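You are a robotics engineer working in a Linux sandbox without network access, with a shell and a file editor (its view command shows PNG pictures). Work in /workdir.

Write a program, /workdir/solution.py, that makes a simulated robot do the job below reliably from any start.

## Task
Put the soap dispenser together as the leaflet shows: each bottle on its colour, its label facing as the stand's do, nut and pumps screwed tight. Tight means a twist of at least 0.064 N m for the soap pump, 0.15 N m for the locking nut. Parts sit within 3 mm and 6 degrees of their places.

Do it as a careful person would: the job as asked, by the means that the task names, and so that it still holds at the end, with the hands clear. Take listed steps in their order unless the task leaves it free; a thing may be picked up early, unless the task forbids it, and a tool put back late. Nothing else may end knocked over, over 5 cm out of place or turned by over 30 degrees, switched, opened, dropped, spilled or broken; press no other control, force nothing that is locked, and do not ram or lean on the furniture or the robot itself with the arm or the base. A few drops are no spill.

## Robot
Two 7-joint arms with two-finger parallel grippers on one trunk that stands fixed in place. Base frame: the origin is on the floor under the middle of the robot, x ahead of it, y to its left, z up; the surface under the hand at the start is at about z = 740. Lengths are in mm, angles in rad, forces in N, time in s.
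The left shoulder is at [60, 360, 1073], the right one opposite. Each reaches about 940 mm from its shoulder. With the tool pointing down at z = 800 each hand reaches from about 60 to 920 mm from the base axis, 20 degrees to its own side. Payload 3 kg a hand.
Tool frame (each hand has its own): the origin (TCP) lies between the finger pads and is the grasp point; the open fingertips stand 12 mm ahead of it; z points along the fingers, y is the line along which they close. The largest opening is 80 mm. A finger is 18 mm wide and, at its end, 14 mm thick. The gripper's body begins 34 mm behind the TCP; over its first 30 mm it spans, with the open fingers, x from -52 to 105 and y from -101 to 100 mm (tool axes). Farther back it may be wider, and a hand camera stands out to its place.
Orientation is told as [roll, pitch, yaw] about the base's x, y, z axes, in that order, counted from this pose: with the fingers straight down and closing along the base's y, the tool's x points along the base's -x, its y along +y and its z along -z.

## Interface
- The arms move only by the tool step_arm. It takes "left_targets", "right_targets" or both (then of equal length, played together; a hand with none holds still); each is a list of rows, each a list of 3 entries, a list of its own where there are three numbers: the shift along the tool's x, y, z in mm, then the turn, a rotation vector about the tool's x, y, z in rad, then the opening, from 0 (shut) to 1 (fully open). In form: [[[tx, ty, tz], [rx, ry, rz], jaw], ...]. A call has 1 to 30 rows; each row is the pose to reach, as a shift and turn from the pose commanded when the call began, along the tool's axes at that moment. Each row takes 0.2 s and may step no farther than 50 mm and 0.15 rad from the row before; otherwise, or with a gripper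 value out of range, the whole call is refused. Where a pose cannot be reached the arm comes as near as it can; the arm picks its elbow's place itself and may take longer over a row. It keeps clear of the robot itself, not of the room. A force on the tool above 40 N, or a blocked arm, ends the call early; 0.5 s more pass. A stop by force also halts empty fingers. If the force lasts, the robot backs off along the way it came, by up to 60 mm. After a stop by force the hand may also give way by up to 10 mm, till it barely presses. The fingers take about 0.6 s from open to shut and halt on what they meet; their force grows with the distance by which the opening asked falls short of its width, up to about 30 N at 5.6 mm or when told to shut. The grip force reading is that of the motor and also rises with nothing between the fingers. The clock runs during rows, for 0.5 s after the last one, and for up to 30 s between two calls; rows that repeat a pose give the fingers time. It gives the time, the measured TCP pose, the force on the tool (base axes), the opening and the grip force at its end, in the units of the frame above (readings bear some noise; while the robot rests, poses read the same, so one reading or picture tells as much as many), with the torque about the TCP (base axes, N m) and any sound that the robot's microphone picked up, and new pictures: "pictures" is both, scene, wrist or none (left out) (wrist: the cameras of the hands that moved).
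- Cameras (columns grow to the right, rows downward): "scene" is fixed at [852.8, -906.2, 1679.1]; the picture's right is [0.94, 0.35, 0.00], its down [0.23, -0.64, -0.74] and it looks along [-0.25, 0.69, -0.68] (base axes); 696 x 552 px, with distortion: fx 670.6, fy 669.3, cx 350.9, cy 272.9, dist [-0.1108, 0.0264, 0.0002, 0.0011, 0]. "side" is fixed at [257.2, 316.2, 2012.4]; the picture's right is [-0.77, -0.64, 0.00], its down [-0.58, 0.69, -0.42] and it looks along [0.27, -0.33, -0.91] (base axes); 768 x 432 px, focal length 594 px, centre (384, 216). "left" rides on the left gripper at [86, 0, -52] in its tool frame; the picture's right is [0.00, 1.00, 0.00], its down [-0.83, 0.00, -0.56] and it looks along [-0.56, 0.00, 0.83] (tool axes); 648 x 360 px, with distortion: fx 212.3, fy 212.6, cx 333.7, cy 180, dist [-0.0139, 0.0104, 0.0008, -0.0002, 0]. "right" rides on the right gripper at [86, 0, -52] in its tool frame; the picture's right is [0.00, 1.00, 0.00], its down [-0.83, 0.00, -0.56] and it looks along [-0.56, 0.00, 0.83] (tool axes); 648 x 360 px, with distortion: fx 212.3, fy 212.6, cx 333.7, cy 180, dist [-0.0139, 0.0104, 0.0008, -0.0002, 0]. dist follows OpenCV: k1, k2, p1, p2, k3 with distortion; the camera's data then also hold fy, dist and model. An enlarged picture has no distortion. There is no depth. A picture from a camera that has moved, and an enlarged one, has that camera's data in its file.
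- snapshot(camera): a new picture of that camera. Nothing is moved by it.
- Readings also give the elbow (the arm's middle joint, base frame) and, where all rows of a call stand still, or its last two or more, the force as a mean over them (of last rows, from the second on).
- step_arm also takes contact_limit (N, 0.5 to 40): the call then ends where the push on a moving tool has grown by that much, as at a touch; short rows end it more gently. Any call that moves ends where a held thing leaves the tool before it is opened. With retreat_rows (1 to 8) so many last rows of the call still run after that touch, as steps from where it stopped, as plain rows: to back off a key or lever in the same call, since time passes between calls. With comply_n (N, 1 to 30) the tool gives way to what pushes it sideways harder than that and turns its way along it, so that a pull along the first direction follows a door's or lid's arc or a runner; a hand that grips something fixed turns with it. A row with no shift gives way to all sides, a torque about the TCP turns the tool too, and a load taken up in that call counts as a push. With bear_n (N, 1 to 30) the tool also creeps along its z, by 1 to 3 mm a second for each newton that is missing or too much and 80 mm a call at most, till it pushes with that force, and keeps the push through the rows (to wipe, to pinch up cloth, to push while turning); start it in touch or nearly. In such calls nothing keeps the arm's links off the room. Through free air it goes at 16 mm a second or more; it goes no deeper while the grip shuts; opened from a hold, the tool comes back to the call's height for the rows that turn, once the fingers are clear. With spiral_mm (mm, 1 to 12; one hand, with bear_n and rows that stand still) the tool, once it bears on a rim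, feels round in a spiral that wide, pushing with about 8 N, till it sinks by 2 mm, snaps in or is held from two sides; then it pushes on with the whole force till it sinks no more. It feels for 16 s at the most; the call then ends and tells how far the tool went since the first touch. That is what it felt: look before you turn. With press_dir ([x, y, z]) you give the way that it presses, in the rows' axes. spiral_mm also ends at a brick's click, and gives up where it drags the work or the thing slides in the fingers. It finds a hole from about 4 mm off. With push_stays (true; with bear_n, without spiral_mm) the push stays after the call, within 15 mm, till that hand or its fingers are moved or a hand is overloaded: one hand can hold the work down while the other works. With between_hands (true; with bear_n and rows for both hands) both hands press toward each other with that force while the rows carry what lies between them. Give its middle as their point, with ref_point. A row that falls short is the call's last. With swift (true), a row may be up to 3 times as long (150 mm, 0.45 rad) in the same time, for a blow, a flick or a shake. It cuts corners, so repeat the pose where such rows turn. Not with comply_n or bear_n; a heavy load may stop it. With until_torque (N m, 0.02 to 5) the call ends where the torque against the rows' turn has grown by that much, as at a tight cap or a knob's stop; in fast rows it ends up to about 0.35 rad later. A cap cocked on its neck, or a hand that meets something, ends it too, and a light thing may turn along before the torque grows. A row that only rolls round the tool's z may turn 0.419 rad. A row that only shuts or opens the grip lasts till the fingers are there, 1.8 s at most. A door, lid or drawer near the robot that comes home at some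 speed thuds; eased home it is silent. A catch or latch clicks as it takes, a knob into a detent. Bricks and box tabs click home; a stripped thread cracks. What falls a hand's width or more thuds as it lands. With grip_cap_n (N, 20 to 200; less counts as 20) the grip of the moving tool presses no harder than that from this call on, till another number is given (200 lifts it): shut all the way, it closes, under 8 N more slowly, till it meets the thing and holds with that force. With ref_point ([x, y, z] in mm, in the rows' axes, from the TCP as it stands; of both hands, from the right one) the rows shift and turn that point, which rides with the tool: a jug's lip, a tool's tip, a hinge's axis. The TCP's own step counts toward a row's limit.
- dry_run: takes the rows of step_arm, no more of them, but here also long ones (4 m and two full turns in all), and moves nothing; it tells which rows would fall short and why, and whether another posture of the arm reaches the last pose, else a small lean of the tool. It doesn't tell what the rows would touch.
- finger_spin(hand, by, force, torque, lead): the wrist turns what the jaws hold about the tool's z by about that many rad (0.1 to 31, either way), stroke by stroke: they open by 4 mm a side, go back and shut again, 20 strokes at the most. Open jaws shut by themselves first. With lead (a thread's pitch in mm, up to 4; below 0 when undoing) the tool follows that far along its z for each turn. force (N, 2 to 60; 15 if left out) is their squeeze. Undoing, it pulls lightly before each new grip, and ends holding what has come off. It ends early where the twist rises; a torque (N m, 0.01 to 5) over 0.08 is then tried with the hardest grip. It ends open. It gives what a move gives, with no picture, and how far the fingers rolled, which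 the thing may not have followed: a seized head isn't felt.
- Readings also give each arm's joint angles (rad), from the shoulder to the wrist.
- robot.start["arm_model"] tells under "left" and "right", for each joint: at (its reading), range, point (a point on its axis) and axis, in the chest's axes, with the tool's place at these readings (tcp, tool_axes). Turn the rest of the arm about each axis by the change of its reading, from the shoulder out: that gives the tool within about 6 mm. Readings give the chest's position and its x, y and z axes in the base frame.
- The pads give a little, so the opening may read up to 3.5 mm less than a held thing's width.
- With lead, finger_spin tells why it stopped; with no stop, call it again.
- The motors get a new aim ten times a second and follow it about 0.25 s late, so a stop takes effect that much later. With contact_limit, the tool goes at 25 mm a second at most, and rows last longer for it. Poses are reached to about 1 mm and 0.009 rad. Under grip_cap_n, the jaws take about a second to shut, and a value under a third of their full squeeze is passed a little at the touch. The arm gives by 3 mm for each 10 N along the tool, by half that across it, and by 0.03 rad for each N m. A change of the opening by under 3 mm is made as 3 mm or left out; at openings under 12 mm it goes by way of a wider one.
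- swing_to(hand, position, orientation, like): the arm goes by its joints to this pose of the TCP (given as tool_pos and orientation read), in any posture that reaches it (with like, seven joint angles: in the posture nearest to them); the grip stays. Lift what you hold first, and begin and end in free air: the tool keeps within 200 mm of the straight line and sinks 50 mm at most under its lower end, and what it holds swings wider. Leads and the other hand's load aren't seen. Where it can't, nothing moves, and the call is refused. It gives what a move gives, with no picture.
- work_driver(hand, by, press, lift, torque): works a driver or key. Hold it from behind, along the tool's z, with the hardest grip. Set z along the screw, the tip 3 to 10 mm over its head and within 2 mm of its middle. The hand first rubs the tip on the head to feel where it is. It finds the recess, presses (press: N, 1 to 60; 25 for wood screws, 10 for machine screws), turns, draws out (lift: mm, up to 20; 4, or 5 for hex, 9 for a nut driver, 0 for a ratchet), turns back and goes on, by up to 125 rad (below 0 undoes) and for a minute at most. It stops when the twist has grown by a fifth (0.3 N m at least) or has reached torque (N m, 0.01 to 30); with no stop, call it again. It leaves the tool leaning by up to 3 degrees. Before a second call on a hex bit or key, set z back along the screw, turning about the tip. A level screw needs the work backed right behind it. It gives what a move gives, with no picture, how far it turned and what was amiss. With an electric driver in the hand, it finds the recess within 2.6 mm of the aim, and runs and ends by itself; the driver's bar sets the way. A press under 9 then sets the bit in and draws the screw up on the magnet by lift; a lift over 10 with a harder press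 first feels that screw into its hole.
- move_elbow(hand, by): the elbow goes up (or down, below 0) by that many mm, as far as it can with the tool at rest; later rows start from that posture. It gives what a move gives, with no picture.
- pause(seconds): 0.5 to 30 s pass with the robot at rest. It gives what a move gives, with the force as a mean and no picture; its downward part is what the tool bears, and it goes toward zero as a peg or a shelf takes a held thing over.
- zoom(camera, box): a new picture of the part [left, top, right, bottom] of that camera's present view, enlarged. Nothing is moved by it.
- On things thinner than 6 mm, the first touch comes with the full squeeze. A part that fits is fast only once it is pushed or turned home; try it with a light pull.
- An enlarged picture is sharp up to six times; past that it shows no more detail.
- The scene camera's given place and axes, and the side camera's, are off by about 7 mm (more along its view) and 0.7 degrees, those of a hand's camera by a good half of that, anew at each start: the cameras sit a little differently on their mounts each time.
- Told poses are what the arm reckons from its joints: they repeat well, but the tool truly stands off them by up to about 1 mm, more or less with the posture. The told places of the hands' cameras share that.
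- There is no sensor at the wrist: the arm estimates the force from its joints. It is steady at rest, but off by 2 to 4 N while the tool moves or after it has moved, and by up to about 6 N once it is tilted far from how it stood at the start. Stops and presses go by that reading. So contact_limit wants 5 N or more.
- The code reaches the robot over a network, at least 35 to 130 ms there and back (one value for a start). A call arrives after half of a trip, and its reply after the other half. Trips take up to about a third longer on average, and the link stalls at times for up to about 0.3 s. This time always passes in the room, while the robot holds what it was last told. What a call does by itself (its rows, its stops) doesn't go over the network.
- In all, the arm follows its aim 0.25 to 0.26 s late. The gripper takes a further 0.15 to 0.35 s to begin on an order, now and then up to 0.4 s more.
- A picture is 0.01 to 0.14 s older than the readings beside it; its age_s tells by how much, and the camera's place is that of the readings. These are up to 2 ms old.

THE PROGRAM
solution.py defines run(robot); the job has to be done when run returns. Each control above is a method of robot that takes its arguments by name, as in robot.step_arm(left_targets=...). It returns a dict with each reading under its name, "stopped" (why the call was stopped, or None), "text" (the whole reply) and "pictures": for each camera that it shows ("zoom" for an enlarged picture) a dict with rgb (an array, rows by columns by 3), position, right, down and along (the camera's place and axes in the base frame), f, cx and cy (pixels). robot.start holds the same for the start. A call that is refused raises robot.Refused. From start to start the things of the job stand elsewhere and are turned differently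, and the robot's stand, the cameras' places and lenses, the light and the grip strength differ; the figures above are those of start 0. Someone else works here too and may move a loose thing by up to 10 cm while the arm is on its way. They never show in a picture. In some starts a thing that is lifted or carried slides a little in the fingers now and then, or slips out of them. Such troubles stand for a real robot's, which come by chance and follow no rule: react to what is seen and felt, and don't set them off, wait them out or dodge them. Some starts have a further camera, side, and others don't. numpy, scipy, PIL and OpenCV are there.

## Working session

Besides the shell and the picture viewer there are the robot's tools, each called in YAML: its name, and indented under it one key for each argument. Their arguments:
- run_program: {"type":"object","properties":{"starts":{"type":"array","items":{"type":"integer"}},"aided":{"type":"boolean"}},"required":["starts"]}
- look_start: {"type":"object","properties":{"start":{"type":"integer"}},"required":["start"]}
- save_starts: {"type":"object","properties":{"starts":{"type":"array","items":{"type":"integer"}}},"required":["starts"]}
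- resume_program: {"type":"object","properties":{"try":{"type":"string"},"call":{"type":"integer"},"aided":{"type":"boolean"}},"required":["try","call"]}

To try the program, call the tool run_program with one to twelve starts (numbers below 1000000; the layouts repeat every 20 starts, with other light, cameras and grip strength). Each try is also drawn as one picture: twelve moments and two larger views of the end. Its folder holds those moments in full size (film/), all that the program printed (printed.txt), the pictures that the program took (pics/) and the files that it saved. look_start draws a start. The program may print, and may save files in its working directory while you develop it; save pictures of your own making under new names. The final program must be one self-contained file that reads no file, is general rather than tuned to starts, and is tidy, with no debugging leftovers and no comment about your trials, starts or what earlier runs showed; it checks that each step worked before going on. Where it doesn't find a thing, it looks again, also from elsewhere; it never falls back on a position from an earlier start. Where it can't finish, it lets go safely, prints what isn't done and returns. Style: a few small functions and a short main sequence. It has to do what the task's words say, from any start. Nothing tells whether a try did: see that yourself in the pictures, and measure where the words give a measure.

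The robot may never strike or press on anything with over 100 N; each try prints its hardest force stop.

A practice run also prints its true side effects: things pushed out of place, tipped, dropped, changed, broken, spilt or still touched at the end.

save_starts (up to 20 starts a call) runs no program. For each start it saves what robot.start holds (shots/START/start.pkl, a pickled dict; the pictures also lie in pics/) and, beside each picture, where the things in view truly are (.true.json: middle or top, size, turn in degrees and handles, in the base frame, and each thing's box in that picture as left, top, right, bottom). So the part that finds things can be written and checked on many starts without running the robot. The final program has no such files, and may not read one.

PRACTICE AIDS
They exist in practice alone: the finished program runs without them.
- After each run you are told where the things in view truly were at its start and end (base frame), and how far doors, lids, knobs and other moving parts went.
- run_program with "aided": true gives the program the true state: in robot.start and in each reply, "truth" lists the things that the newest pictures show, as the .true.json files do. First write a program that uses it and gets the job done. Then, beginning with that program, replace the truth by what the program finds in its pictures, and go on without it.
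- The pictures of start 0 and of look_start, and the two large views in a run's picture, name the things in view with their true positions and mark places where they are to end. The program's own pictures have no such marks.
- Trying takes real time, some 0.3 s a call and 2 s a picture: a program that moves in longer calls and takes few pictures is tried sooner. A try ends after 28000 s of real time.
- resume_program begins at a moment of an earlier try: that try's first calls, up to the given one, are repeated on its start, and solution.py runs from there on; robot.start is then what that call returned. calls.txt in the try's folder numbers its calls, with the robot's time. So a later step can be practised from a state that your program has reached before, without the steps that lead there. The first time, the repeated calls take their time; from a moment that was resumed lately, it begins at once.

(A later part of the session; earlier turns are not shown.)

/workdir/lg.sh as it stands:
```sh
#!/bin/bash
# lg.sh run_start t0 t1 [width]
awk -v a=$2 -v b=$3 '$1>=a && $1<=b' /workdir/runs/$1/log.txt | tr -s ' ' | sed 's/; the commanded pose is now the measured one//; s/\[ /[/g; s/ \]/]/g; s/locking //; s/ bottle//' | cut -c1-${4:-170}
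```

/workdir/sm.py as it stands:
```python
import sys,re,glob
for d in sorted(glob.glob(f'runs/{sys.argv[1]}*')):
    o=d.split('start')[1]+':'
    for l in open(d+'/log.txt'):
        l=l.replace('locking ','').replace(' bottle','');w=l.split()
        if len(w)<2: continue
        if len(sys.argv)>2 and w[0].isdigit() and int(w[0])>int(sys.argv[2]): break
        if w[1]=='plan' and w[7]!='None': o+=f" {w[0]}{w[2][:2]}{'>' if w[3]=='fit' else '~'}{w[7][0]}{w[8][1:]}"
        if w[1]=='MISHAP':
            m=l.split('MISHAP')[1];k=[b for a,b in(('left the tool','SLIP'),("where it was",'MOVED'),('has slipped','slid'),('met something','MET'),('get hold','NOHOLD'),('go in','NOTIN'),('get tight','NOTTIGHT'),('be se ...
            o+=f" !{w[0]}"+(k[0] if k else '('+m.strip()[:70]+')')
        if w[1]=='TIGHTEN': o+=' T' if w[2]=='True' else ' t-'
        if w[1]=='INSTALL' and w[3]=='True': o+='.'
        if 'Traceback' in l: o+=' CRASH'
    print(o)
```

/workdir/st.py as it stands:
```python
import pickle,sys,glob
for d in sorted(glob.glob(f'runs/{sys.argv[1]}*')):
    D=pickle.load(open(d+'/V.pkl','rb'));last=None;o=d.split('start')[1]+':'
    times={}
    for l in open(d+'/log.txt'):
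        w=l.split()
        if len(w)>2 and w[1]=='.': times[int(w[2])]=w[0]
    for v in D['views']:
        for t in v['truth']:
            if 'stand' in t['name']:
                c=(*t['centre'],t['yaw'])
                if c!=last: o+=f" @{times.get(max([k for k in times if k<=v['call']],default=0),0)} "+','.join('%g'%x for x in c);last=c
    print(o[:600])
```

run_program:
  starts: [22,26,27,29,30,31,50,51,52,53,54,55]
  aided: true

```text
start 22: the program ran to its end; ended at 1291 s after 1053 calls; force stops 1, the hardest at 40 N; side effects: none; picture: runs/028_start22/film.png
truly, at the start (base frame, mm): yellow dispenser bottle middle [647.0, 180.0, 811.0], turned 117.0 degrees; blue dispenser bottle middle [776.0, 494.0, 761.0], turned 11.0 degrees; green dispenser bottle middle [837.0, 266.0, 811.0], turned 103.0 degrees; locking bar middle [631.0, -21.0, 758.0], turned -92.0 degrees; soap pump middle [748.0, -182.0, 753.0], turned -1.0 degrees; soap pump middle [750.0, -46.0, 764.0], turned 77.0 degrees; soap pump middle [819.0, -207.0, 753.0], turned -93.0 degrees; locking nut middle [827.0, 103.0, 759.0], turned -127.0 degrees; dispenser work board middle [725.0, 110.0, 784.0], turned -90.0 degrees; dispenser stand middle [755.0, 110.0, 813.0], turned -90.0 degrees
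truly, at the end (base frame, mm): yellow dispenser bottle middle [622.0, 193.0, 820.0], turned -83.0 degrees; blue dispenser bottle middle [629.0, 132.0, 820.0], turned -83.0 degrees; green dispenser bottle middle [637.0, 70.0, 820.0], turned -83.0 degrees; locking bar middle [628.0, 130.0, 856.0], turned -84.0 degrees; soap pump middle [747.0, -182.0, 753.0], turned -1.0 degrees; soap pump middle [619.0, 192.0, 849.0], turned -79.0 degrees; soap pump middle [626.0, 131.0, 849.0], turned -79.0 degrees; locking nut middle [644.0, 14.0, 872.0], turned 146.0 degrees
Stopped at the pump: the pump isn't to be seen. Not fitted: pump, pump.
t 1291.2 calls 1053 mishaps 17

start 26: the program ran to its end; ended at 891 s after 594 calls; force stops 0; side effects: none; picture: runs/028_start26/film.png
truly, at the start (base frame, mm): yellow dispenser bottle middle [486.0, 229.0, 811.0], turned -170.0 degrees; blue dispenser bottle middle [382.0, 57.0, 761.0], turned 66.0 degrees; green dispenser bottle middle [753.0, 211.0, 811.0], turned -145.0 degrees; locking bar middle [535.0, 10.0, 758.0], turned -90.0 degrees; soap pump middle [724.0, -148.0, 764.0], turned 108.0 degrees; soap pump middle [575.0, -227.0, 812.0], turned -157.0 degrees; soap pump middle [464.0, -258.0, 764.0], turned 127.0 degrees; locking nut middle [464.0, -96.0, 754.0], turned -171.0 degrees; dispenser work board middle [625.0, 10.0, 784.0], turned -90.0 degrees; dispenser stand middle [655.0, 10.0, 813.0], turned -90.0 degrees
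truly, at the end (base frame, mm): yellow dispenser bottle middle [654.0, 72.0, 821.0], turned -92.0 degrees; blue dispenser bottle middle [654.0, 10.0, 821.0], turned -92.0 degrees; green dispenser bottle middle [654.0, -52.0, 821.0], turned -92.0 degrees; locking bar middle [654.0, 10.0, 857.0], turned -90.0 degrees; soap pump middle [650.0, -52.0, 850.0], turned -93.0 degrees; soap pump middle [650.0, 10.0, 850.0], turned -96.0 degrees; soap pump middle [651.0, 72.0, 850.0], turned -91.0 degrees; locking nut middle [654.0, -108.0, 873.0], turned -157.0 degrees
The dispenser is assembled.
t 891.2 calls 594 mishaps 4

start 27: the program ran to its end; ended at 888 s after 578 calls; force stops 0; side effects: none; picture: runs/028_start27/film.png
truly, at the start (base frame, mm): yellow dispenser bottle middle [638.0, 361.0, 811.0], turned 51.0 degrees; blue dispenser bottle middle [815.0, 396.0, 811.0], turned -38.0 degrees; green dispenser bottle middle [526.0, 337.0, 811.0], turned 47.0 degrees; locking bar middle [585.0, 110.0, 758.0], turned -90.0 degrees; soap pump middle [772.0, -81.0, 812.0], turned 166.0 degrees; soap pump middle [489.0, 3.0, 752.0], turned 157.0 degrees; soap pump middle [747.0, -171.0, 764.0], turned -103.0 degrees; locking nut middle [790.0, 13.0, 759.0], turned -172.0 degrees; dispenser stand middle [705.0, 110.0, 813.0], turned -90.0 degrees; dispenser work board middle [675.0, 110.0, 784.0], turned -90.0 degrees
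truly, at the end (base frame, mm): yellow dispenser bottle middle [705.0, 172.0, 821.0], turned -92.0 degrees; blue dispenser bottle middle [704.0, 110.0, 821.0], turned -92.0 degrees; green dispenser bottle middle [704.0, 48.0, 821.0], turned -92.0 degrees; locking bar middle [705.0, 110.0, 857.0], turned -90.0 degrees; soap pump middle [701.0, 171.0, 850.0], turned -84.0 degrees; soap pump middle [701.0, 110.0, 850.0], turned -92.0 degrees; soap pump middle [701.0, 48.0, 850.0], turned -90.0 degrees; locking nut middle [704.0, -8.0, 873.0], turned 147.0 degrees
truly, parts that move: iron heat dial turns from 0 (shut) to 270 (open) degrees: 0 at the start, 0 to 0 on the way, 0 at the end
The dispenser is assembled.
t 887.7 calls 578 mishaps 3

start 29: the program ran to its end; ended at 731 s after 475 calls; force stops 0; side effects: none; picture: runs/028_start29/film.png
truly, at the start (base frame, mm): yellow dispenser bottle middle [388.0, 152.0, 761.0], turned 104.0 degrees; blue dispenser bottle middle [670.0, 309.0, 811.0], turned 50.0 degrees; green dispenser bottle middle [697.0, 239.0, 811.0], turned -30.0 degrees; locking bar middle [535.0, 60.0, 758.0], turned -90.0 degrees; soap pump middle [657.0, -334.0, 753.0], turned -105.0 degrees; soap pump middle [569.0, -330.0, 753.0], turned -112.0 degrees; soap pump middle [780.0, 121.0, 756.0], turned 7.0 degrees; locking nut middle [464.0, -166.0, 752.0], turned -84.0 degrees; dispenser work board middle [625.0, 60.0, 784.0], turned -90.0 degrees; dispenser stand middle [655.0, 60.0, 813.0], turned -90.0 degrees
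truly, at the end (base frame, mm): yellow dispenser bottle middle [655.0, 122.0, 821.0], turned -92.0 degrees; blue dispenser bottle middle [654.0, 60.0, 821.0], turned -92.0 degrees; green dispenser bottle middle [654.0, -2.0, 821.0], turned -92.0 degrees; locking bar middle [654.0, 59.0, 857.0], turned -90.0 degrees; soap pump middle [651.0, 60.0, 850.0], turned -90.0 degrees; soap pump middle [651.0, 122.0, 850.0], turned -93.0 degrees; soap pump middle [654.0, -6.0, 850.0], turned 4.0 degrees; locking nut middle [654.0, -58.0, 873.0], turned -36.0 degrees
truly, parts that move: iron heat dial turns from 0 (shut) to 270 (open) degrees: 0 at the start, 0 to 0 on the way, 0 at the end
The dispenser is assembled.
t 731.4 calls 475 mishaps 1

start 30: the program ran to its end; ended at 695 s after 478 calls; force stops 0; side effects: none; picture: runs/028_start30/film.png
truly, at the start (base frame, mm): yellow dispenser bottle middle [506.0, 333.0, 811.0], turned -121.0 degrees; blue dispenser bottle middle [661.0, 337.0, 811.0], turned -161.0 degrees; green dispenser bottle middle [737.0, 321.0, 811.0], turned -154.0 degrees; locking bar middle [513.0, 106.0, 758.0], turned 75.0 degrees; soap pump middle [764.0, -231.0, 756.0], turned 94.0 degrees; soap pump middle [612.0, -215.0, 764.0], turned -110.0 degrees; soap pump middle [695.0, -197.0, 764.0], turned 77.0 degrees; locking nut middle [464.0, -140.0, 754.0], turned 136.0 degrees; dispenser stand middle [655.0, 60.0, 813.0], turned -90.0 degrees; dispenser work board middle [625.0, 60.0, 784.0], turned -90.0 degrees; soap dispenser leaflet middle [895.0, 60.0, 873.0], turned -90.0 degrees
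truly, at the end (base frame, mm): yellow dispenser bottle middle [655.0, 122.0, 821.0], turned -92.0 degrees; blue dispenser bottle middle [654.0, 60.0, 821.0], turned -92.0 degrees; green dispenser bottle middle [654.0, -2.0, 821.0], turned -92.0 degrees; locking bar middle [654.0, 61.0, 857.0], turned 89.0 degrees; soap pump middle [651.0, -2.0, 850.0], turned -88.0 degrees; soap pump middle [651.0, 121.0, 850.0], turned -83.0 degrees; soap pump middle [651.0, 60.0, 850.0], turned -87.0 degrees; locking nut middle [654.0, -58.0, 873.0], turned 162.0 degrees
truly, parts that move: iron heat dial turns from 0 (shut) to 270 (open) degrees: 0 at the start, 0 to 0 on the way, 0 at the end
The dispenser is assembled.
t 695.5 calls 478 mishaps 0

start 31: the program ran to its end; ended at 776 s after 492 calls; force stops 0; side effects: none; picture: runs/028_start31/film.png
truly, at the start (base frame, mm): yellow dispenser bottle middle [592.0, 375.0, 811.0], turned -6.0 degrees; blue dispenser bottle middle [750.0, 497.0, 761.0], turned 139.0 degrees; green dispenser bottle middle [751.0, 237.0, 811.0], turned -96.0 degrees; locking bar middle [505.0, 136.0, 758.0], turned -113.0 degrees; soap pump middle [484.0, -29.0, 764.0], turned 44.0 degrees; soap pump middle [753.0, 59.0, 764.0], turned 163.0 degrees; soap pump middle [757.0, -80.0, 774.0], turned -4.0 degrees; locking nut middle [665.0, -149.0, 759.0], turned -154.0 degrees; dispenser stand middle [655.0, 110.0, 813.0], turned -90.0 degrees; dispenser work board middle [625.0, 110.0, 784.0], turned -90.0 degrees; soap dispenser leaflet middle [904.0, 45.0, 873.0], turned -90.0 degrees
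truly, at the end (base frame, mm): yellow dispenser bottle middle [655.0, 168.0, 821.0], turned -92.0 degrees; blue dispenser bottle middle [655.0, 106.0, 821.0], turned -92.0 degrees; green dispenser bottle middle [655.0, 44.0, 821.0], turned -92.0 degrees; locking bar middle [656.0, 106.0, 857.0], turned -90.0 degrees; soap pump middle [651.0, 168.0, 850.0], turned -90.0 degrees; soap pump middle [651.0, 106.0, 850.0], turned -90.0 degrees; soap pump middle [652.0, 44.0, 850.0], turned -93.0 degrees; locking nut middle [655.0, -12.0, 873.0], turned -127.0 degrees
truly, parts that move: iron heat dial turns from 0 (shut) to 270 (open) degrees: 0 at the start, 0 to 0 on the way, 0 at the end
The dispenser is assembled.
t 775.9 calls 492 mishaps 0

start 50: the program ran to its end; ended at 697 s after 480 calls; force stops 0; side effects: none; picture: runs/028_start50/film.png
truly, at the start (base frame, mm): yellow dispenser bottle middle [506.0, 333.0, 811.0], turned -121.0 degrees; blue dispenser bottle middle [661.0, 337.0, 811.0], turned -161.0 degrees; green dispenser bottle middle [737.0, 321.0, 811.0], turned -154.0 degrees; locking bar middle [513.0, 106.0, 758.0], turned 75.0 degrees; soap pump middle [764.0, -231.0, 756.0], turned 94.0 degrees; soap pump middle [612.0, -215.0, 764.0], turned -110.0 degrees; soap pump middle [695.0, -197.0, 764.0], turned 77.0 degrees; locking nut middle [464.0, -140.0, 754.0], turned 136.0 degrees; dispenser stand middle [655.0, 60.0, 813.0], turned -90.0 degrees; dispenser work board middle [625.0, 60.0, 784.0], turned -90.0 degrees
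truly, at the end (base frame, mm): yellow dispenser bottle middle [655.0, 122.0, 821.0], turned -92.0 degrees; blue dispenser bottle middle [654.0, 60.0, 821.0], turned -92.0 degrees; green dispenser bottle middle [654.0, -2.0, 821.0], turned -92.0 degrees; locking bar middle [654.0, 60.0, 857.0], turned 90.0 degrees; soap pump middle [651.0, -2.0, 850.0], turned -86.0 degrees; soap pump middle [651.0, 122.0, 850.0], turned -91.0 degrees; soap pump middle [651.0, 59.0, 850.0], turned -84.0 degrees; locking nut middle [654.0, -58.0, 873.0], turned 162.0 degrees
truly, parts that move: iron heat dial turns from 0 (shut) to 270 (open) degrees: 0 at the start, 0 to 0 on the way, 0 at the end
The dispenser is assembled.
t 696.8 calls 480 mishaps 0

start 51: the program ran to its end; ended at 860 s after 575 calls; force stops 0; side effects: none; picture: runs/028_start51/film.png
truly, at the start (base frame, mm): yellow dispenser bottle middle [592.0, 375.0, 811.0], turned -6.0 degrees; blue dispenser bottle middle [750.0, 497.0, 761.0], turned 139.0 degrees; green dispenser bottle middle [751.0, 237.0, 811.0], turned -96.0 degrees; locking bar middle [505.0, 136.0, 758.0], turned -113.0 degrees; soap pump middle [484.0, -29.0, 764.0], turned 44.0 degrees; soap pump middle [753.0, 59.0, 764.0], turned 163.0 degrees; soap pump middle [757.0, -80.0, 774.0], turned -4.0 degrees; locking nut middle [665.0, -149.0, 759.0], turned -154.0 degrees; dispenser work board middle [625.0, 110.0, 784.0], turned -90.0 degrees; dispenser stand middle [655.0, 110.0, 813.0], turned -90.0 degrees
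truly, at the end (base frame, mm): yellow dispenser bottle middle [654.0, 165.0, 821.0], turned -91.0 degrees; blue dispenser bottle middle [655.0, 103.0, 821.0], turned -92.0 degrees; green dispenser bottle middle [655.0, 41.0, 821.0], turned -92.0 degrees; locking bar middle [655.0, 103.0, 857.0], turned -90.0 degrees; soap pump middle [651.0, 163.0, 850.0], turned -64.0 degrees; soap pump middle [651.0, 103.0, 850.0], turned -91.0 degrees; soap pump middle [651.0, 41.0, 850.0], turned -86.0 degrees; locking nut middle [655.0, -15.0, 873.0], turned -135.0 degrees
The dispenser is assembled.
t 859.6 calls 575 mishaps 3

start 52: the program ran to its end; ended at 901 s after 566 calls; force stops 0; side effects: none; picture: runs/028_start52/film.png
truly, at the start (base frame, mm): yellow dispenser bottle middle [534.0, 193.0, 811.0], turned -152.0 degrees; blue dispenser bottle middle [810.0, 17.0, 811.0], turned 99.0 degrees; green dispenser bottle middle [680.0, 235.0, 811.0], turned -169.0 degrees; locking bar middle [585.0, -40.0, 758.0], turned -90.0 degrees; soap pump middle [534.0, -292.0, 764.0], turned 173.0 degrees; soap pump middle [710.0, -228.0, 766.0], turned 104.0 degrees; soap pump middle [637.0, -317.0, 764.0], turned -118.0 degrees; locking nut middle [703.0, -303.0, 759.0], turned -149.0 degrees; dispenser work board middle [675.0, -40.0, 784.0], turned -90.0 degrees; dispenser stand middle [705.0, -40.0, 813.0], turned -90.0 degrees
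truly, at the end (base frame, mm): yellow dispenser bottle middle [705.0, 21.0, 821.0], turned -92.0 degrees; blue dispenser bottle middle [705.0, -41.0, 821.0], turned -92.0 degrees; green dispenser bottle middle [704.0, -103.0, 821.0], turned -92.0 degrees; locking bar middle [705.0, -40.0, 857.0], turned -90.0 degrees; soap pump middle [701.0, 22.0, 850.0], turned -91.0 degrees; soap pump middle [701.0, -102.0, 850.0], turned -91.0 degrees; soap pump middle [701.0, -41.0, 850.0], turned -89.0 degrees; locking nut middle [704.0, -159.0, 873.0], turned -112.0 degrees
The dispenser is assembled.
t 901.0 calls 566 mishaps 1

start 53: the program ran to its end; ended at 805 s after 533 calls; force stops 0; side effects: none; picture: runs/028_start53/film.png
truly, at the start (base frame, mm): yellow dispenser bottle middle [555.0, 425.0, 761.0], turned 65.0 degrees; blue dispenser bottle middle [521.0, 274.0, 811.0], turned 163.0 degrees; green dispenser bottle middle [753.0, 300.0, 811.0], turned 16.0 degrees; locking bar middle [535.0, 60.0, 758.0], turned -90.0 degrees; soap pump middle [874.0, -282.0, 753.0], turned -60.0 degrees; soap pump middle [459.0, 56.0, 752.0], turned -168.0 degrees; soap pump middle [515.0, -271.0, 753.0], turned 68.0 degrees; locking nut middle [459.0, -54.0, 748.0], turned -95.0 degrees; dispenser work board middle [625.0, 60.0, 784.0], turned -90.0 degrees; dispenser stand middle [655.0, 60.0, 813.0], turned -90.0 degrees
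truly, at the end (base frame, mm): yellow dispenser bottle middle [655.0, 122.0, 821.0], turned -92.0 degrees; blue dispenser bottle middle [654.0, 60.0, 821.0], turned -92.0 degrees; green dispenser bottle middle [654.0, -2.0, 821.0], turned -92.0 degrees; locking bar middle [655.0, 61.0, 857.0], turned -90.0 degrees; soap pump middle [651.0, 60.0, 850.0], turned -93.0 degrees; soap pump middle [651.0, -2.0, 850.0], turned -94.0 degrees; soap pump middle [651.0, 122.0, 850.0], turned -91.0 degrees; locking nut middle [654.0, -58.0, 873.0], turned -71.0 degrees
truly, parts that move: iron heat dial turns from 0 (shut) to 270 (open) degrees: 0 at the start, 0 to 0 on the way, 0 at the end
The dispenser is assembled.
t 804.5 calls 533 mishaps 2

start 54: the program ran to its end; ended at 830 s after 529 calls; force stops 0; side effects: none; picture: runs/028_start54/film.png
truly, at the start (base frame, mm): yellow dispenser bottle middle [591.0, 304.0, 811.0], turned 89.0 degrees; blue dispenser bottle middle [555.0, 232.0, 811.0], turned -115.0 degrees; green dispenser bottle middle [765.0, 340.0, 811.0], turned 131.0 degrees; locking bar middle [561.0, 23.0, 758.0], turned 93.0 degrees; soap pump middle [754.0, -245.0, 754.0], turned 92.0 degrees; soap pump middle [642.0, -198.0, 764.0], turned 63.0 degrees; soap pump middle [735.0, -47.0, 762.0], turned 73.0 degrees; locking nut middle [481.0, -31.0, 759.0], turned 175.0 degrees; dispenser stand middle [655.0, 60.0, 813.0], turned -90.0 degrees; dispenser work board middle [625.0, 60.0, 784.0], turned -90.0 degrees
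truly, at the end (base frame, mm): yellow dispenser bottle middle [655.0, 121.0, 821.0], turned -92.0 degrees; blue dispenser bottle middle [655.0, 59.0, 821.0], turned -92.0 degrees; green dispenser bottle middle [655.0, -3.0, 821.0], turned -92.0 degrees; locking bar middle [655.0, 60.0, 857.0], turned 90.0 degrees; soap pump middle [651.0, 122.0, 850.0], turned -91.0 degrees; soap pump middle [651.0, 60.0, 850.0], turned -91.0 degrees; soap pump middle [651.0, -3.0, 850.0], turned -86.0 degrees; locking nut middle [655.0, -59.0, 873.0], turned 135.0 degrees
truly, parts that move: iron heat dial turns from 0 (shut) to 270 (open) degrees: 0 at the start, 0 to 0 on the way, 0 at the end
The dispenser is assembled.
t 829.9 calls 529 mishaps 0

start 55: the program ran to its end; ended at 690 s after 450 calls; force stops 0; side effects: none; picture: runs/028_start55/film.png
truly, at the start (base frame, mm): yellow dispenser bottle middle [721.0, 252.0, 811.0], turned -37.0 degrees; blue dispenser bottle middle [750.0, 147.0, 811.0], turned -108.0 degrees; green dispenser bottle middle [658.0, 387.0, 761.0], turned 82.0 degrees; locking bar middle [550.0, 31.0, 758.0], turned 101.0 degrees; soap pump middle [664.0, -332.0, 753.0], turned 76.0 degrees; soap pump middle [782.0, -273.0, 754.0], turned -17.0 degrees; soap pump middle [585.0, -258.0, 764.0], turned 86.0 degrees; locking nut middle [462.0, -269.0, 753.0], turned -79.0 degrees; dispenser work board middle [625.0, 10.0, 784.0], turned -90.0 degrees; dispenser stand middle [655.0, 10.0, 813.0], turned -90.0 degrees; soap dispenser leaflet middle [894.0, 87.0, 873.0], turned -88.0 degrees
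truly, at the end (base frame, mm): yellow dispenser bottle middle [655.0, 72.0, 821.0], turned -92.0 degrees; blue dispenser bottle middle [654.0, 10.0, 821.0], turned -92.0 degrees; green dispenser bottle middle [654.0, -52.0, 821.0], turned -92.0 degrees; locking bar middle [654.0, 11.0, 857.0], turned 90.0 degrees; soap pump middle [651.0, 72.0, 850.0], turned -93.0 degrees; soap pump middle [651.0, 10.0, 850.0], turned -88.0 degrees; soap pump middle [651.0, -52.0, 850.0], turned -92.0 degrees; locking nut middle [654.0, -108.0, 873.0], turned -2.0 degrees
truly, parts that move: iron heat dial turns from 0 (shut) to 270 (open) degrees: 0 at the start, 0 to 0 on the way, 0 at the end
The dispenser is assembled.
t 690.1 calls 450 mishaps 0
```

```bash
cd /workdir; python3 sm.py 028; python3 st.py 028 | cut -c1-330
```

```text
22: 40nu~l24 111pu~r45 152ye>l42. 193bl~l42 !202MOVED 226bl~l42 262bl>l42. 295gr>l42. 329ba>l52. 356nu>r24 t- T. 608pu>l30 T. 700pu~r13 738pu>r30 !787MET !795MET !803MET !811MET !820MET !828MET T !873MOVED !924UNSEEN 984pu~l5 !1000MOVED !1041UNSEEN !1092UNSEEN !1142UNSEEN !1189UNSEEN !1236UNSEEN !1284UNSEEN !1284UNSEEN
26: 39ye>r42 !81SLIP 107ye>l42. 167bl~l42 200bl>l42 !213SLIP 236bl~l42 274bl>l42 !286SLIP 312bl>l42. 348gr>l42. 383ba>r52. 436nu>l24 T. 583pu>r30 T. 678pu>r30 !683MOVED 699pu>r30 T. 779pu~r30 809pu>r30 T.
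27: 41ye>l42. 111bl>l42. 144gr>l42. 177ba>l52 !185MOVED 205ba>l52. 238nu>l24 249nu~l24 !261MET 275nu~l24 288nu~l24 320nu>l24 T. 475pu>l30 !478MOVED 501pu~r5 538pu>l30 T. 626pu~l5 656pu>r30 T. 760pu~r41 796pu>r30 T.
29: 87pu~l41 134ye>r42 !194MOVED. 226bl>l42. 259gr>l42. 290ba>l52. 319nu>l24 T. 463pu>l30 t- T. 551pu>r30 T. 637pu>l30 T.
30: 37ye>l42. 103bl>l42. 138gr>l42. 173ba>r52. 209nu>l24 T. 351pu~r41 386pu>r30 T. 474pu~r41 504pu>r30 t- T. 584pu~r41 616pu>r30 T.
31: 44pu~l41 113pu~r30 156ye>l42. 195bl>l42. 233gr>l42. 268ba>l52. 298nu>r24 T. 439pu~r30 472pu>r30 T. 567pu>r30 T. 663pu>l30 T.
50: 36ye>l42. 102bl>l42. 137gr>l42. 172ba>r52. 208nu>l24 T. 347pu~r41 383pu>r30 T. 474pu~r41 505pu>r30 T. 582pu~r41 614pu>r30 T.
51: 42pu~l41 112pu~l13 !145MOVED 174ye>l42 !198SLIP 221ye>l42. 256bl>l42. 295gr>l42. 329ba>l52. 359nu>r24 T. 498pu~r30 529pu>r30 T. 635pu>r30 !652SLIP 670pu>l30 T. 768pu>r30 T.
52: 39pu~r45 99ye>l42. 134bl~r42 170bl>r42 !184SLIP 207bl~l42 242bl>r42. 284gr>l42. 321ba>r52. 354nu>r24 t- T. 595pu~r30 625pu>r30 T. 702pu~r41 734pu>r30 T. 813pu>r30 t- T.
53: 97ye>l42. 142bl>l42 !159SLIP 185bl>r42. 231gr>l42 !253SLIP 275gr~l42 312gr>l42. 347ba>l52. 376nu>l24 T. 517pu>r30 T. 612pu>r30 T. 692pu~r41 722pu>r30 T.
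54: 99ba~r52 142pu~r13 176ye>l42. 217bl>l42. 253gr>l42. 289ba>r52. 331nu>r24 T. 488pu~r41 522pu>l30 T. 621pu~r41 656pu>r30 T. 738pu>r30 t- T.
55: 44ye>l42. 113bl>l42. 146gr~l42 180gr>l42. 220ba>l52. 249nu>l24 T. 394pu>r30 T. 491pu>r30 T. 574pu~r41 604pu>r30 T.
22: @5 755,110,813,-90 @607 755,109,813,-90 @873 739,108,838,-91 @873 740,107,854,-91 @878 686,15,974,41 @878 686,14,974,41 @880 646,144,974,-31 @880 646,143,974,-31 @883 756,222,974,-103 @883 755,222,974,-103 @885 747,124,974,-175 @885 747,125,974,-175 @892 630,131,812,-83
26: @4 655,10,813,-90 @582 654,10,813,-90
27: @4 705,110,813,-90 @474 704,110,813,-90
29: @5 655,60,813,-90 @462 654,60,813,-90
30: @5 655,60,813,-90 @350 654,60,813,-90
31: @5 655,110,813,-90 @229 655,106,813,-90
50: @4 655,60,813,-90 @346 654,60,813,-90
51: @6 655,110,813,-90 @291 655,104,813,-90 @497 654,103,813,-90 @634 655,103,813,-90
52: @4 705,-40,813,-90 @812 705,-41,813,-90
53: @4 655,60,813,-90 @611 654,60,813,-90
54: @5 655,60,813,-90 @487 655,59,813,-90
55: @5 655,10,813,-90 @393 654,10,813,-90
```

View /workdir/runs/028_start22/film.png

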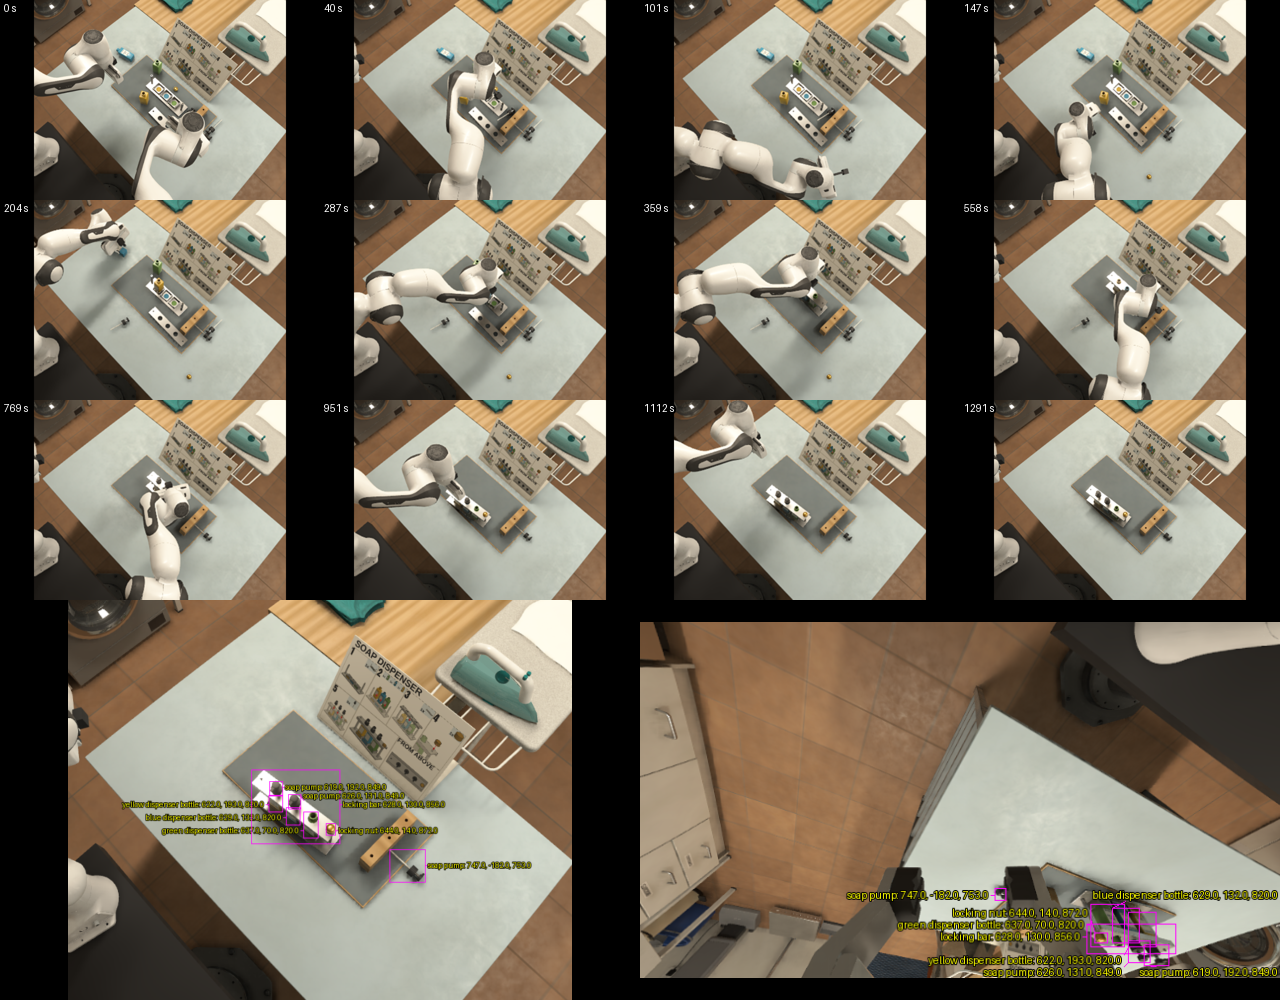

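```bash
cd /workdir && ./lg.sh 028_start22 770 796 200; echo ...; ./lg.sh 028_start22 826 894 200
```

```text
770 . 437 r step_ 1 [753.1 104.4 886.1] e [0.2 0.5 3.1] F [-2.8 1.3 1.5] Tz 0.05 w 38.4 g0 j7 -1.1 stops so far: 1, the hardest at 40 N
772 . 438 r step_ 3 [742.6 85.7 904.1] e [-0.2 -0.4 -3.4] F [-1. 0.9 0.] Tz -0.22 w 38.4 g0 j7 -1.1 stops so far: 1, the hardest at 40 N
772 . 439 r step_ 1 [742.6 85.2 924.6] e [0. -0.5 0.5] F [-2.6 1.4 0.2] Tz -0.2 w 38.4 g0 j7 -1.1 stops so far: 1, the hardest at 40 N
773 . 441 r step_ 2 [742.7 85.2 974.9] e [0.1 -0.5 -0.1] F [-2.6 1.9 -0.6] Tz -0.28 w 38.4 g0 j7 -1.0 stops so far: 1, the hardest at 40 N
773 refit withdraw pump v [160, 161] share 0.67 [755.4 107.8 883.] tilt0 yaw-120 d[0. -0.4 -0.6] r[0.1 -0. -0.7] TRUE [757.0, 111.0, 856.0] y152 t0
773 orient [755.4 107.8 883.] tilt0 yaw143 sure 1.00
773 refit check_stand stand v [162] share 0.7 [755.2 108.1 761.6] tilt0 yaw0 d[0.1 0.6 0.] r[-0. 0. -0.1] TRUE [755.0, 109.0, 813.0] y-90 t0
774 . 444 l step_ 1 [329.9 560. 1080.] e [-0.1 0. 0.] F [-1.2 -1. 1.6] Tz 0.01 w 43.8 g0 j7 -1.1 stops so far: 1, the hardest at 40 N
776 . 445 r swing 0 [667. -336.8 1084.] e [-0.6 -0.6 0.1] F [-1.6 0.5 0.3] Tz -0.07 w 38.4 g0 j7 -1.1 stops so far: 1, the hardest at 40 N
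778 . 446 r swing 0 [329.7 -560.1 1080.5] e [-0.3 -0.1 0.5] F [0. -1.1 -0.6] Tz -0.02 w 38.4 g0 j7 -1.1 stops so far: 1, the hardest at 40 N
780 . 447 l swing 0 [613.2 440.9 1088.8] e [-0. -0.4 -0.1] F [-1.9 -0.7 1.] Tz -0.03 w 43.8 g0 j7 -0.7 stops so far: 1, the hardest at 40 N
783 . 448 l swing 0 [755.2 109. 946.9] e [-0.2 1.2 -0.1] F [-1.9 -1.4 1.3] Tz 0.03 w 43.8 g0 j7 -0.3 stops so far: 1, the hardest at 40 N
783 refit close_in pump v [163] share 0.64 [755.3 107.8 882.9] tilt0 yaw143 d[-0.1 0.1 -0.1] r[0. 0. 0.4] TRUE [757.0, 111.0, 856.0] y152 t0
785 . 450 l step_ 2 [755. 107.4 932.5] e [-0.3 -0.4 0.1] F [-2.2 -0.4 3.] Tz 0.14 w 43.8 g0 j7 -0.3 stops so far: 1, the hardest at 40 N
785 refit close_in pump v [163, 164] share 0.62 [755.4 107.9 882.9] tilt0 yaw144 d[0. 0. -0.1] r[0. 0. 0.6] TRUE [757.0, 111.0, 856.0] y152 t0
786 . 452 l step_ 1 [755.1 107.5 932.6] e [-0.3 -0.4 0.2] F [-1.8 -0.4 3.6] Tz 0.2 w 43.8 g0 j7 -0.3 stops so far: 1, the hardest at 40 N
787 . 453 l step_ 10 contact_limit [755.5 107.6 925.2] e [0.1 -0.3 37.8] F [-0.5 -0.3 4.1] Tz 0.14 w 43.8 g0 j7 -0.3 stops so far: 1, the hardest at 40 N stopped in row 3 (left hand): the force on the
787 MISHAP the hand met something on its way to the pump
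788 . 454 l step_ 1 [755.4 107.6 925.3] e [-0.1 0. 0.1] F [-0.7 -0.2 3.7] Tz 0.15 w 43.8 g0 j7 -0.3 stops so far: 1, the hardest at 40 N
789 . 455 l step_ 1 [755.4 107.6 925.3] e [-0.1 0. 0.1] F [-0.7 -0.2 3.6] Tz 0.14 w 43.8 g0 j7 -0.3 stops so far: 1, the hardest at 40 N
789 . 456 l step_ 1 [755.2 107.7 935.2] e [-0.3 0.1 0.3] F [-2.2 -1.7 0.6] Tz -0.03 w 43.8 g0 j7 -0.3 stops so far: 1, the hardest at 40 N
790 . 457 l step_ 1 [755.1 107.7 946.3] e [-0.4 0.1 -0.8] F [-0.8 -0.9 0.4] Tz 0.0 w 43.8 g0 j7 -0.3 stops so far: 1, the hardest at 40 N
791 . 458 l step_ 1 [755.1 107.7 946.6] e [-0.4 0.1 -0.5] F [-0.8 -0.9 0.6] Tz -0.02 w 43.8 g0 j7 -0.3 stops so far: 1, the hardest at 40 N
792 . 459 l swing 0 [755.1 107.7 946.6] e [-0.3 -0.2 -0.4] F [-0.8 -0.9 0.4] Tz -0.02 w 43.8 g0 j7 -0.3 stops so far: 1, the hardest at 40 N
792 refit close_in pump v [165] share 0.63 [755.2 108.1 882.8] tilt0 yaw144 d[-0.2 0.3 -0.1] r[-0. -0. -0.1] TRUE [756.0, 111.0, 856.0] y152 t0
793 . 461 l step_ 2 [755. 107.6 932.4] e [-0.2 -0.5 0.1] F [-0.6 -0.5 0.] Tz 0.29 w 43.8 g0 j7 -0.3 stops so far: 1, the hardest at 40 N
793 refit close_in pump v [165, 166] share 0.61 [755.3 108. 882.8] tilt0 yaw145 d[0.1 -0.2 -0.] r[0. 0. 0.7] TRUE [756.0, 111.0, 856.0] y152 t0
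794 . 463 l step_ 1 [755. 107.7 932.1] e [-0.3 -0.3 -0.2] F [-0.8 -1.2 1.3] Tz 0.24 w 43.8 g0 j7 -0.3 stops so far: 1, the hardest at 40 N
795 . 464 l step_ 10 contact_limit [756. 107.5 925.] e [0.7 -0.5 37.7] F [-0.3 -0.9 2.6] Tz 0.12 w 43.8 g0 j7 -0.3 stops so far: 1, the hardest at 40 N stopped in row 4 (left hand): the force on the t
795 MISHAP the hand met something on its way to the pump
796 . 465 l step_ 1 [755.8 107.5 925.] e [-0.2 0. 0.] F [-0.4 -1. 2.4] Tz 0.11 w 43.8 g0 j7 -0.3 stops so far: 1, the hardest at 40 N
...
826 . 507 l step_ 1 [755.1 107.5 932.3] e [-0.4 -0.1 0.2] F [-2. -0.4 1.6] Tz 0.2 w 43.8 g0 j7 -0.3 stops so far: 1, the hardest at 40 N
828 . 508 l step_ 9 contact_limit [756. 107.6 924.9] e [0.5 -0. 37.7] F [0.1 -1.6 2.2] Tz 0.17 w 43.8 g0 j7 -0.3 stops so far: 1, the hardest at 40 N stopped in row 4 (left hand): the force on the too
828 MISHAP the hand met something on its way to the pump
828 . 509 l step_ 1 [755.9 107.6 925.] e [-0.1 0. 0.1] F [0.1 -1.4 2.] Tz 0.17 w 43.8 g0 j7 -0.3 stops so far: 1, the hardest at 40 N
829 . 510 l step_ 1 [755.9 107.5 925.] e [-0.1 -0.1 0.1] F [0.1 -1.6 1.9] Tz 0.18 w 43.8 g0 j7 -0.3 stops so far: 1, the hardest at 40 N
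830 . 511 l step_ 1 [755.3 107.8 934.3] e [-0.7 0.2 -0.6] F [-0.7 -0.7 0.1] Tz 0.22 w 43.8 g0 j7 -0.3 stops so far: 1, the hardest at 40 N
830 . 512 l step_ 1 [755.5 107.9 946.5] e [-0.5 0.3 -0.5] F [-0.6 0.3 0.2] Tz -0.06 w 43.8 g0 j7 -0.3 stops so far: 1, the hardest at 40 N
831 . 513 l step_ 1 [755.5 107.7 947.] e [-0.5 0.1 -0.] F [-0.9 0.2 0.5] Tz -0.03 w 43.8 g0 j7 -0.3 stops so far: 1, the hardest at 40 N
832 . 514 l swing 0 [755.4 107.7 947.] e [-0.1 0.1 0.] F [-0.9 0.2 0.4] Tz -0.05 w 43.8 g0 j7 -0.3 stops so far: 1, the hardest at 40 N
832 refit close_in pump v [175] share 0.64 [755.3 107.9 882.6] tilt0 yaw145 d[-0.2 0.3 -0.1] r[-0. -0. 0.5] TRUE [756.0, 111.0, 856.0] y152 t0
833 . 516 l step_ 2 [755.3 107.6 932.2] e [0. -0.3 0.1] F [-1.6 -0.1 0.8] Tz 0.18 w 43.8 g0 j7 -0.2 stops so far: 1, the hardest at 40 N
833 refit close_in pump v [175, 176] share 0.61 [755.3 107.7 882.6] tilt0 yaw144 d[0.1 -0.2 -0.] r[0. 0. -0.7] TRUE [756.0, 111.0, 856.0] y152 t0
834 . 518 l step_ 1 [755.4 107.8 931.9] e [0.1 0.1 -0.2] F [-0.9 -0.5 1.2] Tz 0.27 w 43.8 g0 j7 -0.3 stops so far: 1, the hardest at 40 N
837 . 519 l step_ 10 contact_limit [755.4 107.5 886.8] e [0.1 -0.2 -0.3] F [-1.2 -1.6 2.2] Tz 0.24 w 43.8 g0 j7 -0.3 stops so far: 1, the hardest at 40 N
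838 . 520 l step_ 1 [755.4 107.5 886.9] e [0.1 -0.2 -0.2] F [-1.3 -1.6 2.1] Tz 0.24 w 29.1 g18 j7 -0.3 stops so far: 1, the hardest at 40 N
838 orient [755.3 107.7 882.6] tilt0 yaw-118 sure 1.00
840 . 521 l step_ 2 [755.8 107.8 890.1] e [0.5 0.1 -0.] F [-1.7 -0.9 0.8] Tz 0.06 w 29.1 g15 j7 0.1 stops so far: 1, the hardest at 40 N
841 . 522 l step_ 1 [755.8 107.7 894.1] e [0.5 -0. -0.] F [-1.3 -1.1 -0.5] Tz -0.14 w 29.1 g15 j7 0.1 stops so far: 1, the hardest at 40 N
842 . 523 l step_ 5 [755.3 107.8 894.6] e [-0. 0.1 0.5] F [-1. -1.8 2.] Tz 0.02 w 29.1 g15 j7 2.0 stops so far: 1, the hardest at 40 N
843 . 524 l step_ 1 [755.1 107.9 887.6] e [-0.2 0.2 0.5] F [-2.1 -0.3 3.7] Tz 0.07 w 29.1 g15 j7 2.0 stops so far: 1, the hardest at 40 N
847 . 525 l step_ 14 until_torque [755.2 108.2 885.1] e [-0.1 0.5 0.6] F [-2.2 -1. 3.1] Tz -0.01 w 29.1 g15 j7 -3.0 stops so far: 1, the hardest at 40 N
851 . 526 l step_ 10 [755.3 107.7 884.3] e [-0. -0. -0.2] F [-1.7 0. 1.5] Tz 0.07 w 29.1 g17 j7 -0.1 stops so far: 1, the hardest at 40 N
854 . 527 l step_ 9 until_torque [755.3 107.9 883.] e [-0. 0.2 0.] F [-0.9 -0.6 0.7] Tz 0.05 w 29.1 g17 j7 -3.1 stops so far: 1, the hardest at 40 N
858 . 528 l step_ 10 [755.7 107.9 883.2] e [0.4 0.2 0.2] F [-2.4 0.4 0.3] Tz 0.13 w 29.1 g16 j7 -0.2 stops so far: 1, the hardest at 40 N
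860 . 529 l step_ 8 until_torque [754.9 107.7 881.9] e [-0.4 -0. 0.4] F [-1.9 0.3 2.9] Tz 0.06 w 29.1 g17 j7 -3.2 stops so far: 1, the hardest at 40 N
864 . 530 l step_ 10 [755.2 107.4 881.5] e [-0.1 -0.3 0.] F [-1.9 -1.9 1.1] Tz 0.02 w 29.1 g17 j7 -0.2 stops so far: 1, the hardest at 40 N
866 . 531 l step_ 2 until_torque [755.3 107.9 881.1] e [-0. 0.2 -0.4] F [-2.7 -1.1 1.2] Tz 0.15 w 29.1 g16 j7 -0.8 stops so far: 1, the hardest at 40 N
866 . 532 l step_ 1 [755.1 107.8 881.1] e [-0.2 0.1 -0.4] F [-1.8 0.9 1.1] Tz 0.15 w 29.1 g17 j7 -0.8 stops so far: 1, the hardest at 40 N
867 . 533 l step_ 1 [754.9 107.7 881.1] e [-0.4 -0. -0.4] F [-1.3 0. 0.2] Tz 0.15 w 29.1 g17 j7 -0.9 stops so far: 1, the hardest at 40 N
868 . 534 l step_ 1 [755.3 107.9 881.1] e [-0. 0.2 -0.4] F [-1.1 -2.8 1.8] Tz 0.14 w 29.1 g17 j7 -0.9 stops so far: 1, the hardest at 40 N
869 . 535 l step_ 1 [755.1 107.9 881.] e [-0.2 0.2 -0.5] F [-1. 0.1 1.9] Tz 0.05 w 29.1 g17 j7 -1.0 stops so far: 1, the hardest at 40 N
869 . 536 l step_ 1 [755.1 108. 881.] e [-0.2 0.3 -0.5] F [-1.5 -0.4 1.4] Tz 0.35 w 29.1 g17 j7 -1.0 stops so far: 1, the hardest at 40 N
870 . 537 l step_ 1 [755.4 107.7 881.] e [0.1 -0. -0.5] F [-1.7 -0.5 1.6] Tz -0.01 w 43.8 g0 j7 -1.1 stops so far: 1, the hardest at 40 N
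870 TIGHTEN True
872 . 538 l step_ 4 [755. 108.4 903.8] e [-0.3 0.7 -7.7] F [-1.6 -1.6 -18.1] Tz -0.02 w 43.8 g0 j7 -1.1 stops so far: 1, the hardest at 40 N
873 . 539 l step_ 1 [755. 107.6 923.7] e [-0.3 -0.1 -7.8] F [-1.5 -2.1 -20.6] Tz 0.11 w 44.1 g0 j7 -1.1 stops so far: 1, the hardest at 40 N
873 . 541 l step_ 1 [755.9 107.2 940.3] e [0.6 -0.5 -6.7] F [-0.2 -0.2 -18.4] Tz 0.12 w 44.1 g0 j7 -1.1 stops so far: 1, the hardest at 40 N
873 MISHAP the pump isn't where it was
873 refit withdraw pump v [177, 178] share 0.11 [755.3 107.7 877.] tilt0 yaw-118 d[0. 0. 0.] r[-0. 0. 0.] TRUE [743.0, 108.0, 892.0] y-88 t10
873 SEARCH pump
878 . 543 l swing 0 [676.3 26.5 1059.6] e [-0.5 -0. -6.9] F [-1.3 0. -17.7] Tz -0.12 w 43.8 g0 j7 1.3 stops so far: 1, the hardest at 40 N
880 . 546 l swing 0 [654. 157.1 1060.4] e [0.5 0.4 -6.1] F [-0.9 -1.6 -17.9] Tz -0.03 w 44.1 g0 j7 -0.1 stops so far: 1, the hardest at 40 N
883 . 549 l swing 0 [770.5 219.7 1059.7] e [0.8 -0.1 -6.8] F [-2. -0.5 -18.8] Tz 0.18 w 44.1 g0 j7 -1.5 stops so far: 1, the hardest at 40 N
885 . 552 l swing 0 [749.4 106.6 1059.9] e [1. 0. -6.6] F [-1.6 -0.6 -18.6] Tz 0.05 w 44.1 g0 j7 -2.6 stops so far: 1, the hardest at 40 N
885 spot pump False -0.02 [755.3 107.7 877.] tilt0 yaw-118 cpu 1.4
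885 atseat pump False 0.19
892 . 555 l swing 0 [562.1 169.9 1106.6] e [-0. 0.2 0.1] F [-0.6 0.4 0.8] Tz 0.01 w 43.8 g0 j7 0.4 heard: thud stops so far: 1, the hardest at 40 N
894 . 561 l swing 0 [641.9 368.6 1106.7] e [-0.1 -1.1 0.2] F [-2.2 0.3 1.5] Tz 0.04 w 43.8 g0 j7 -0.0 stops so far: 1, the hardest at 40 N
```

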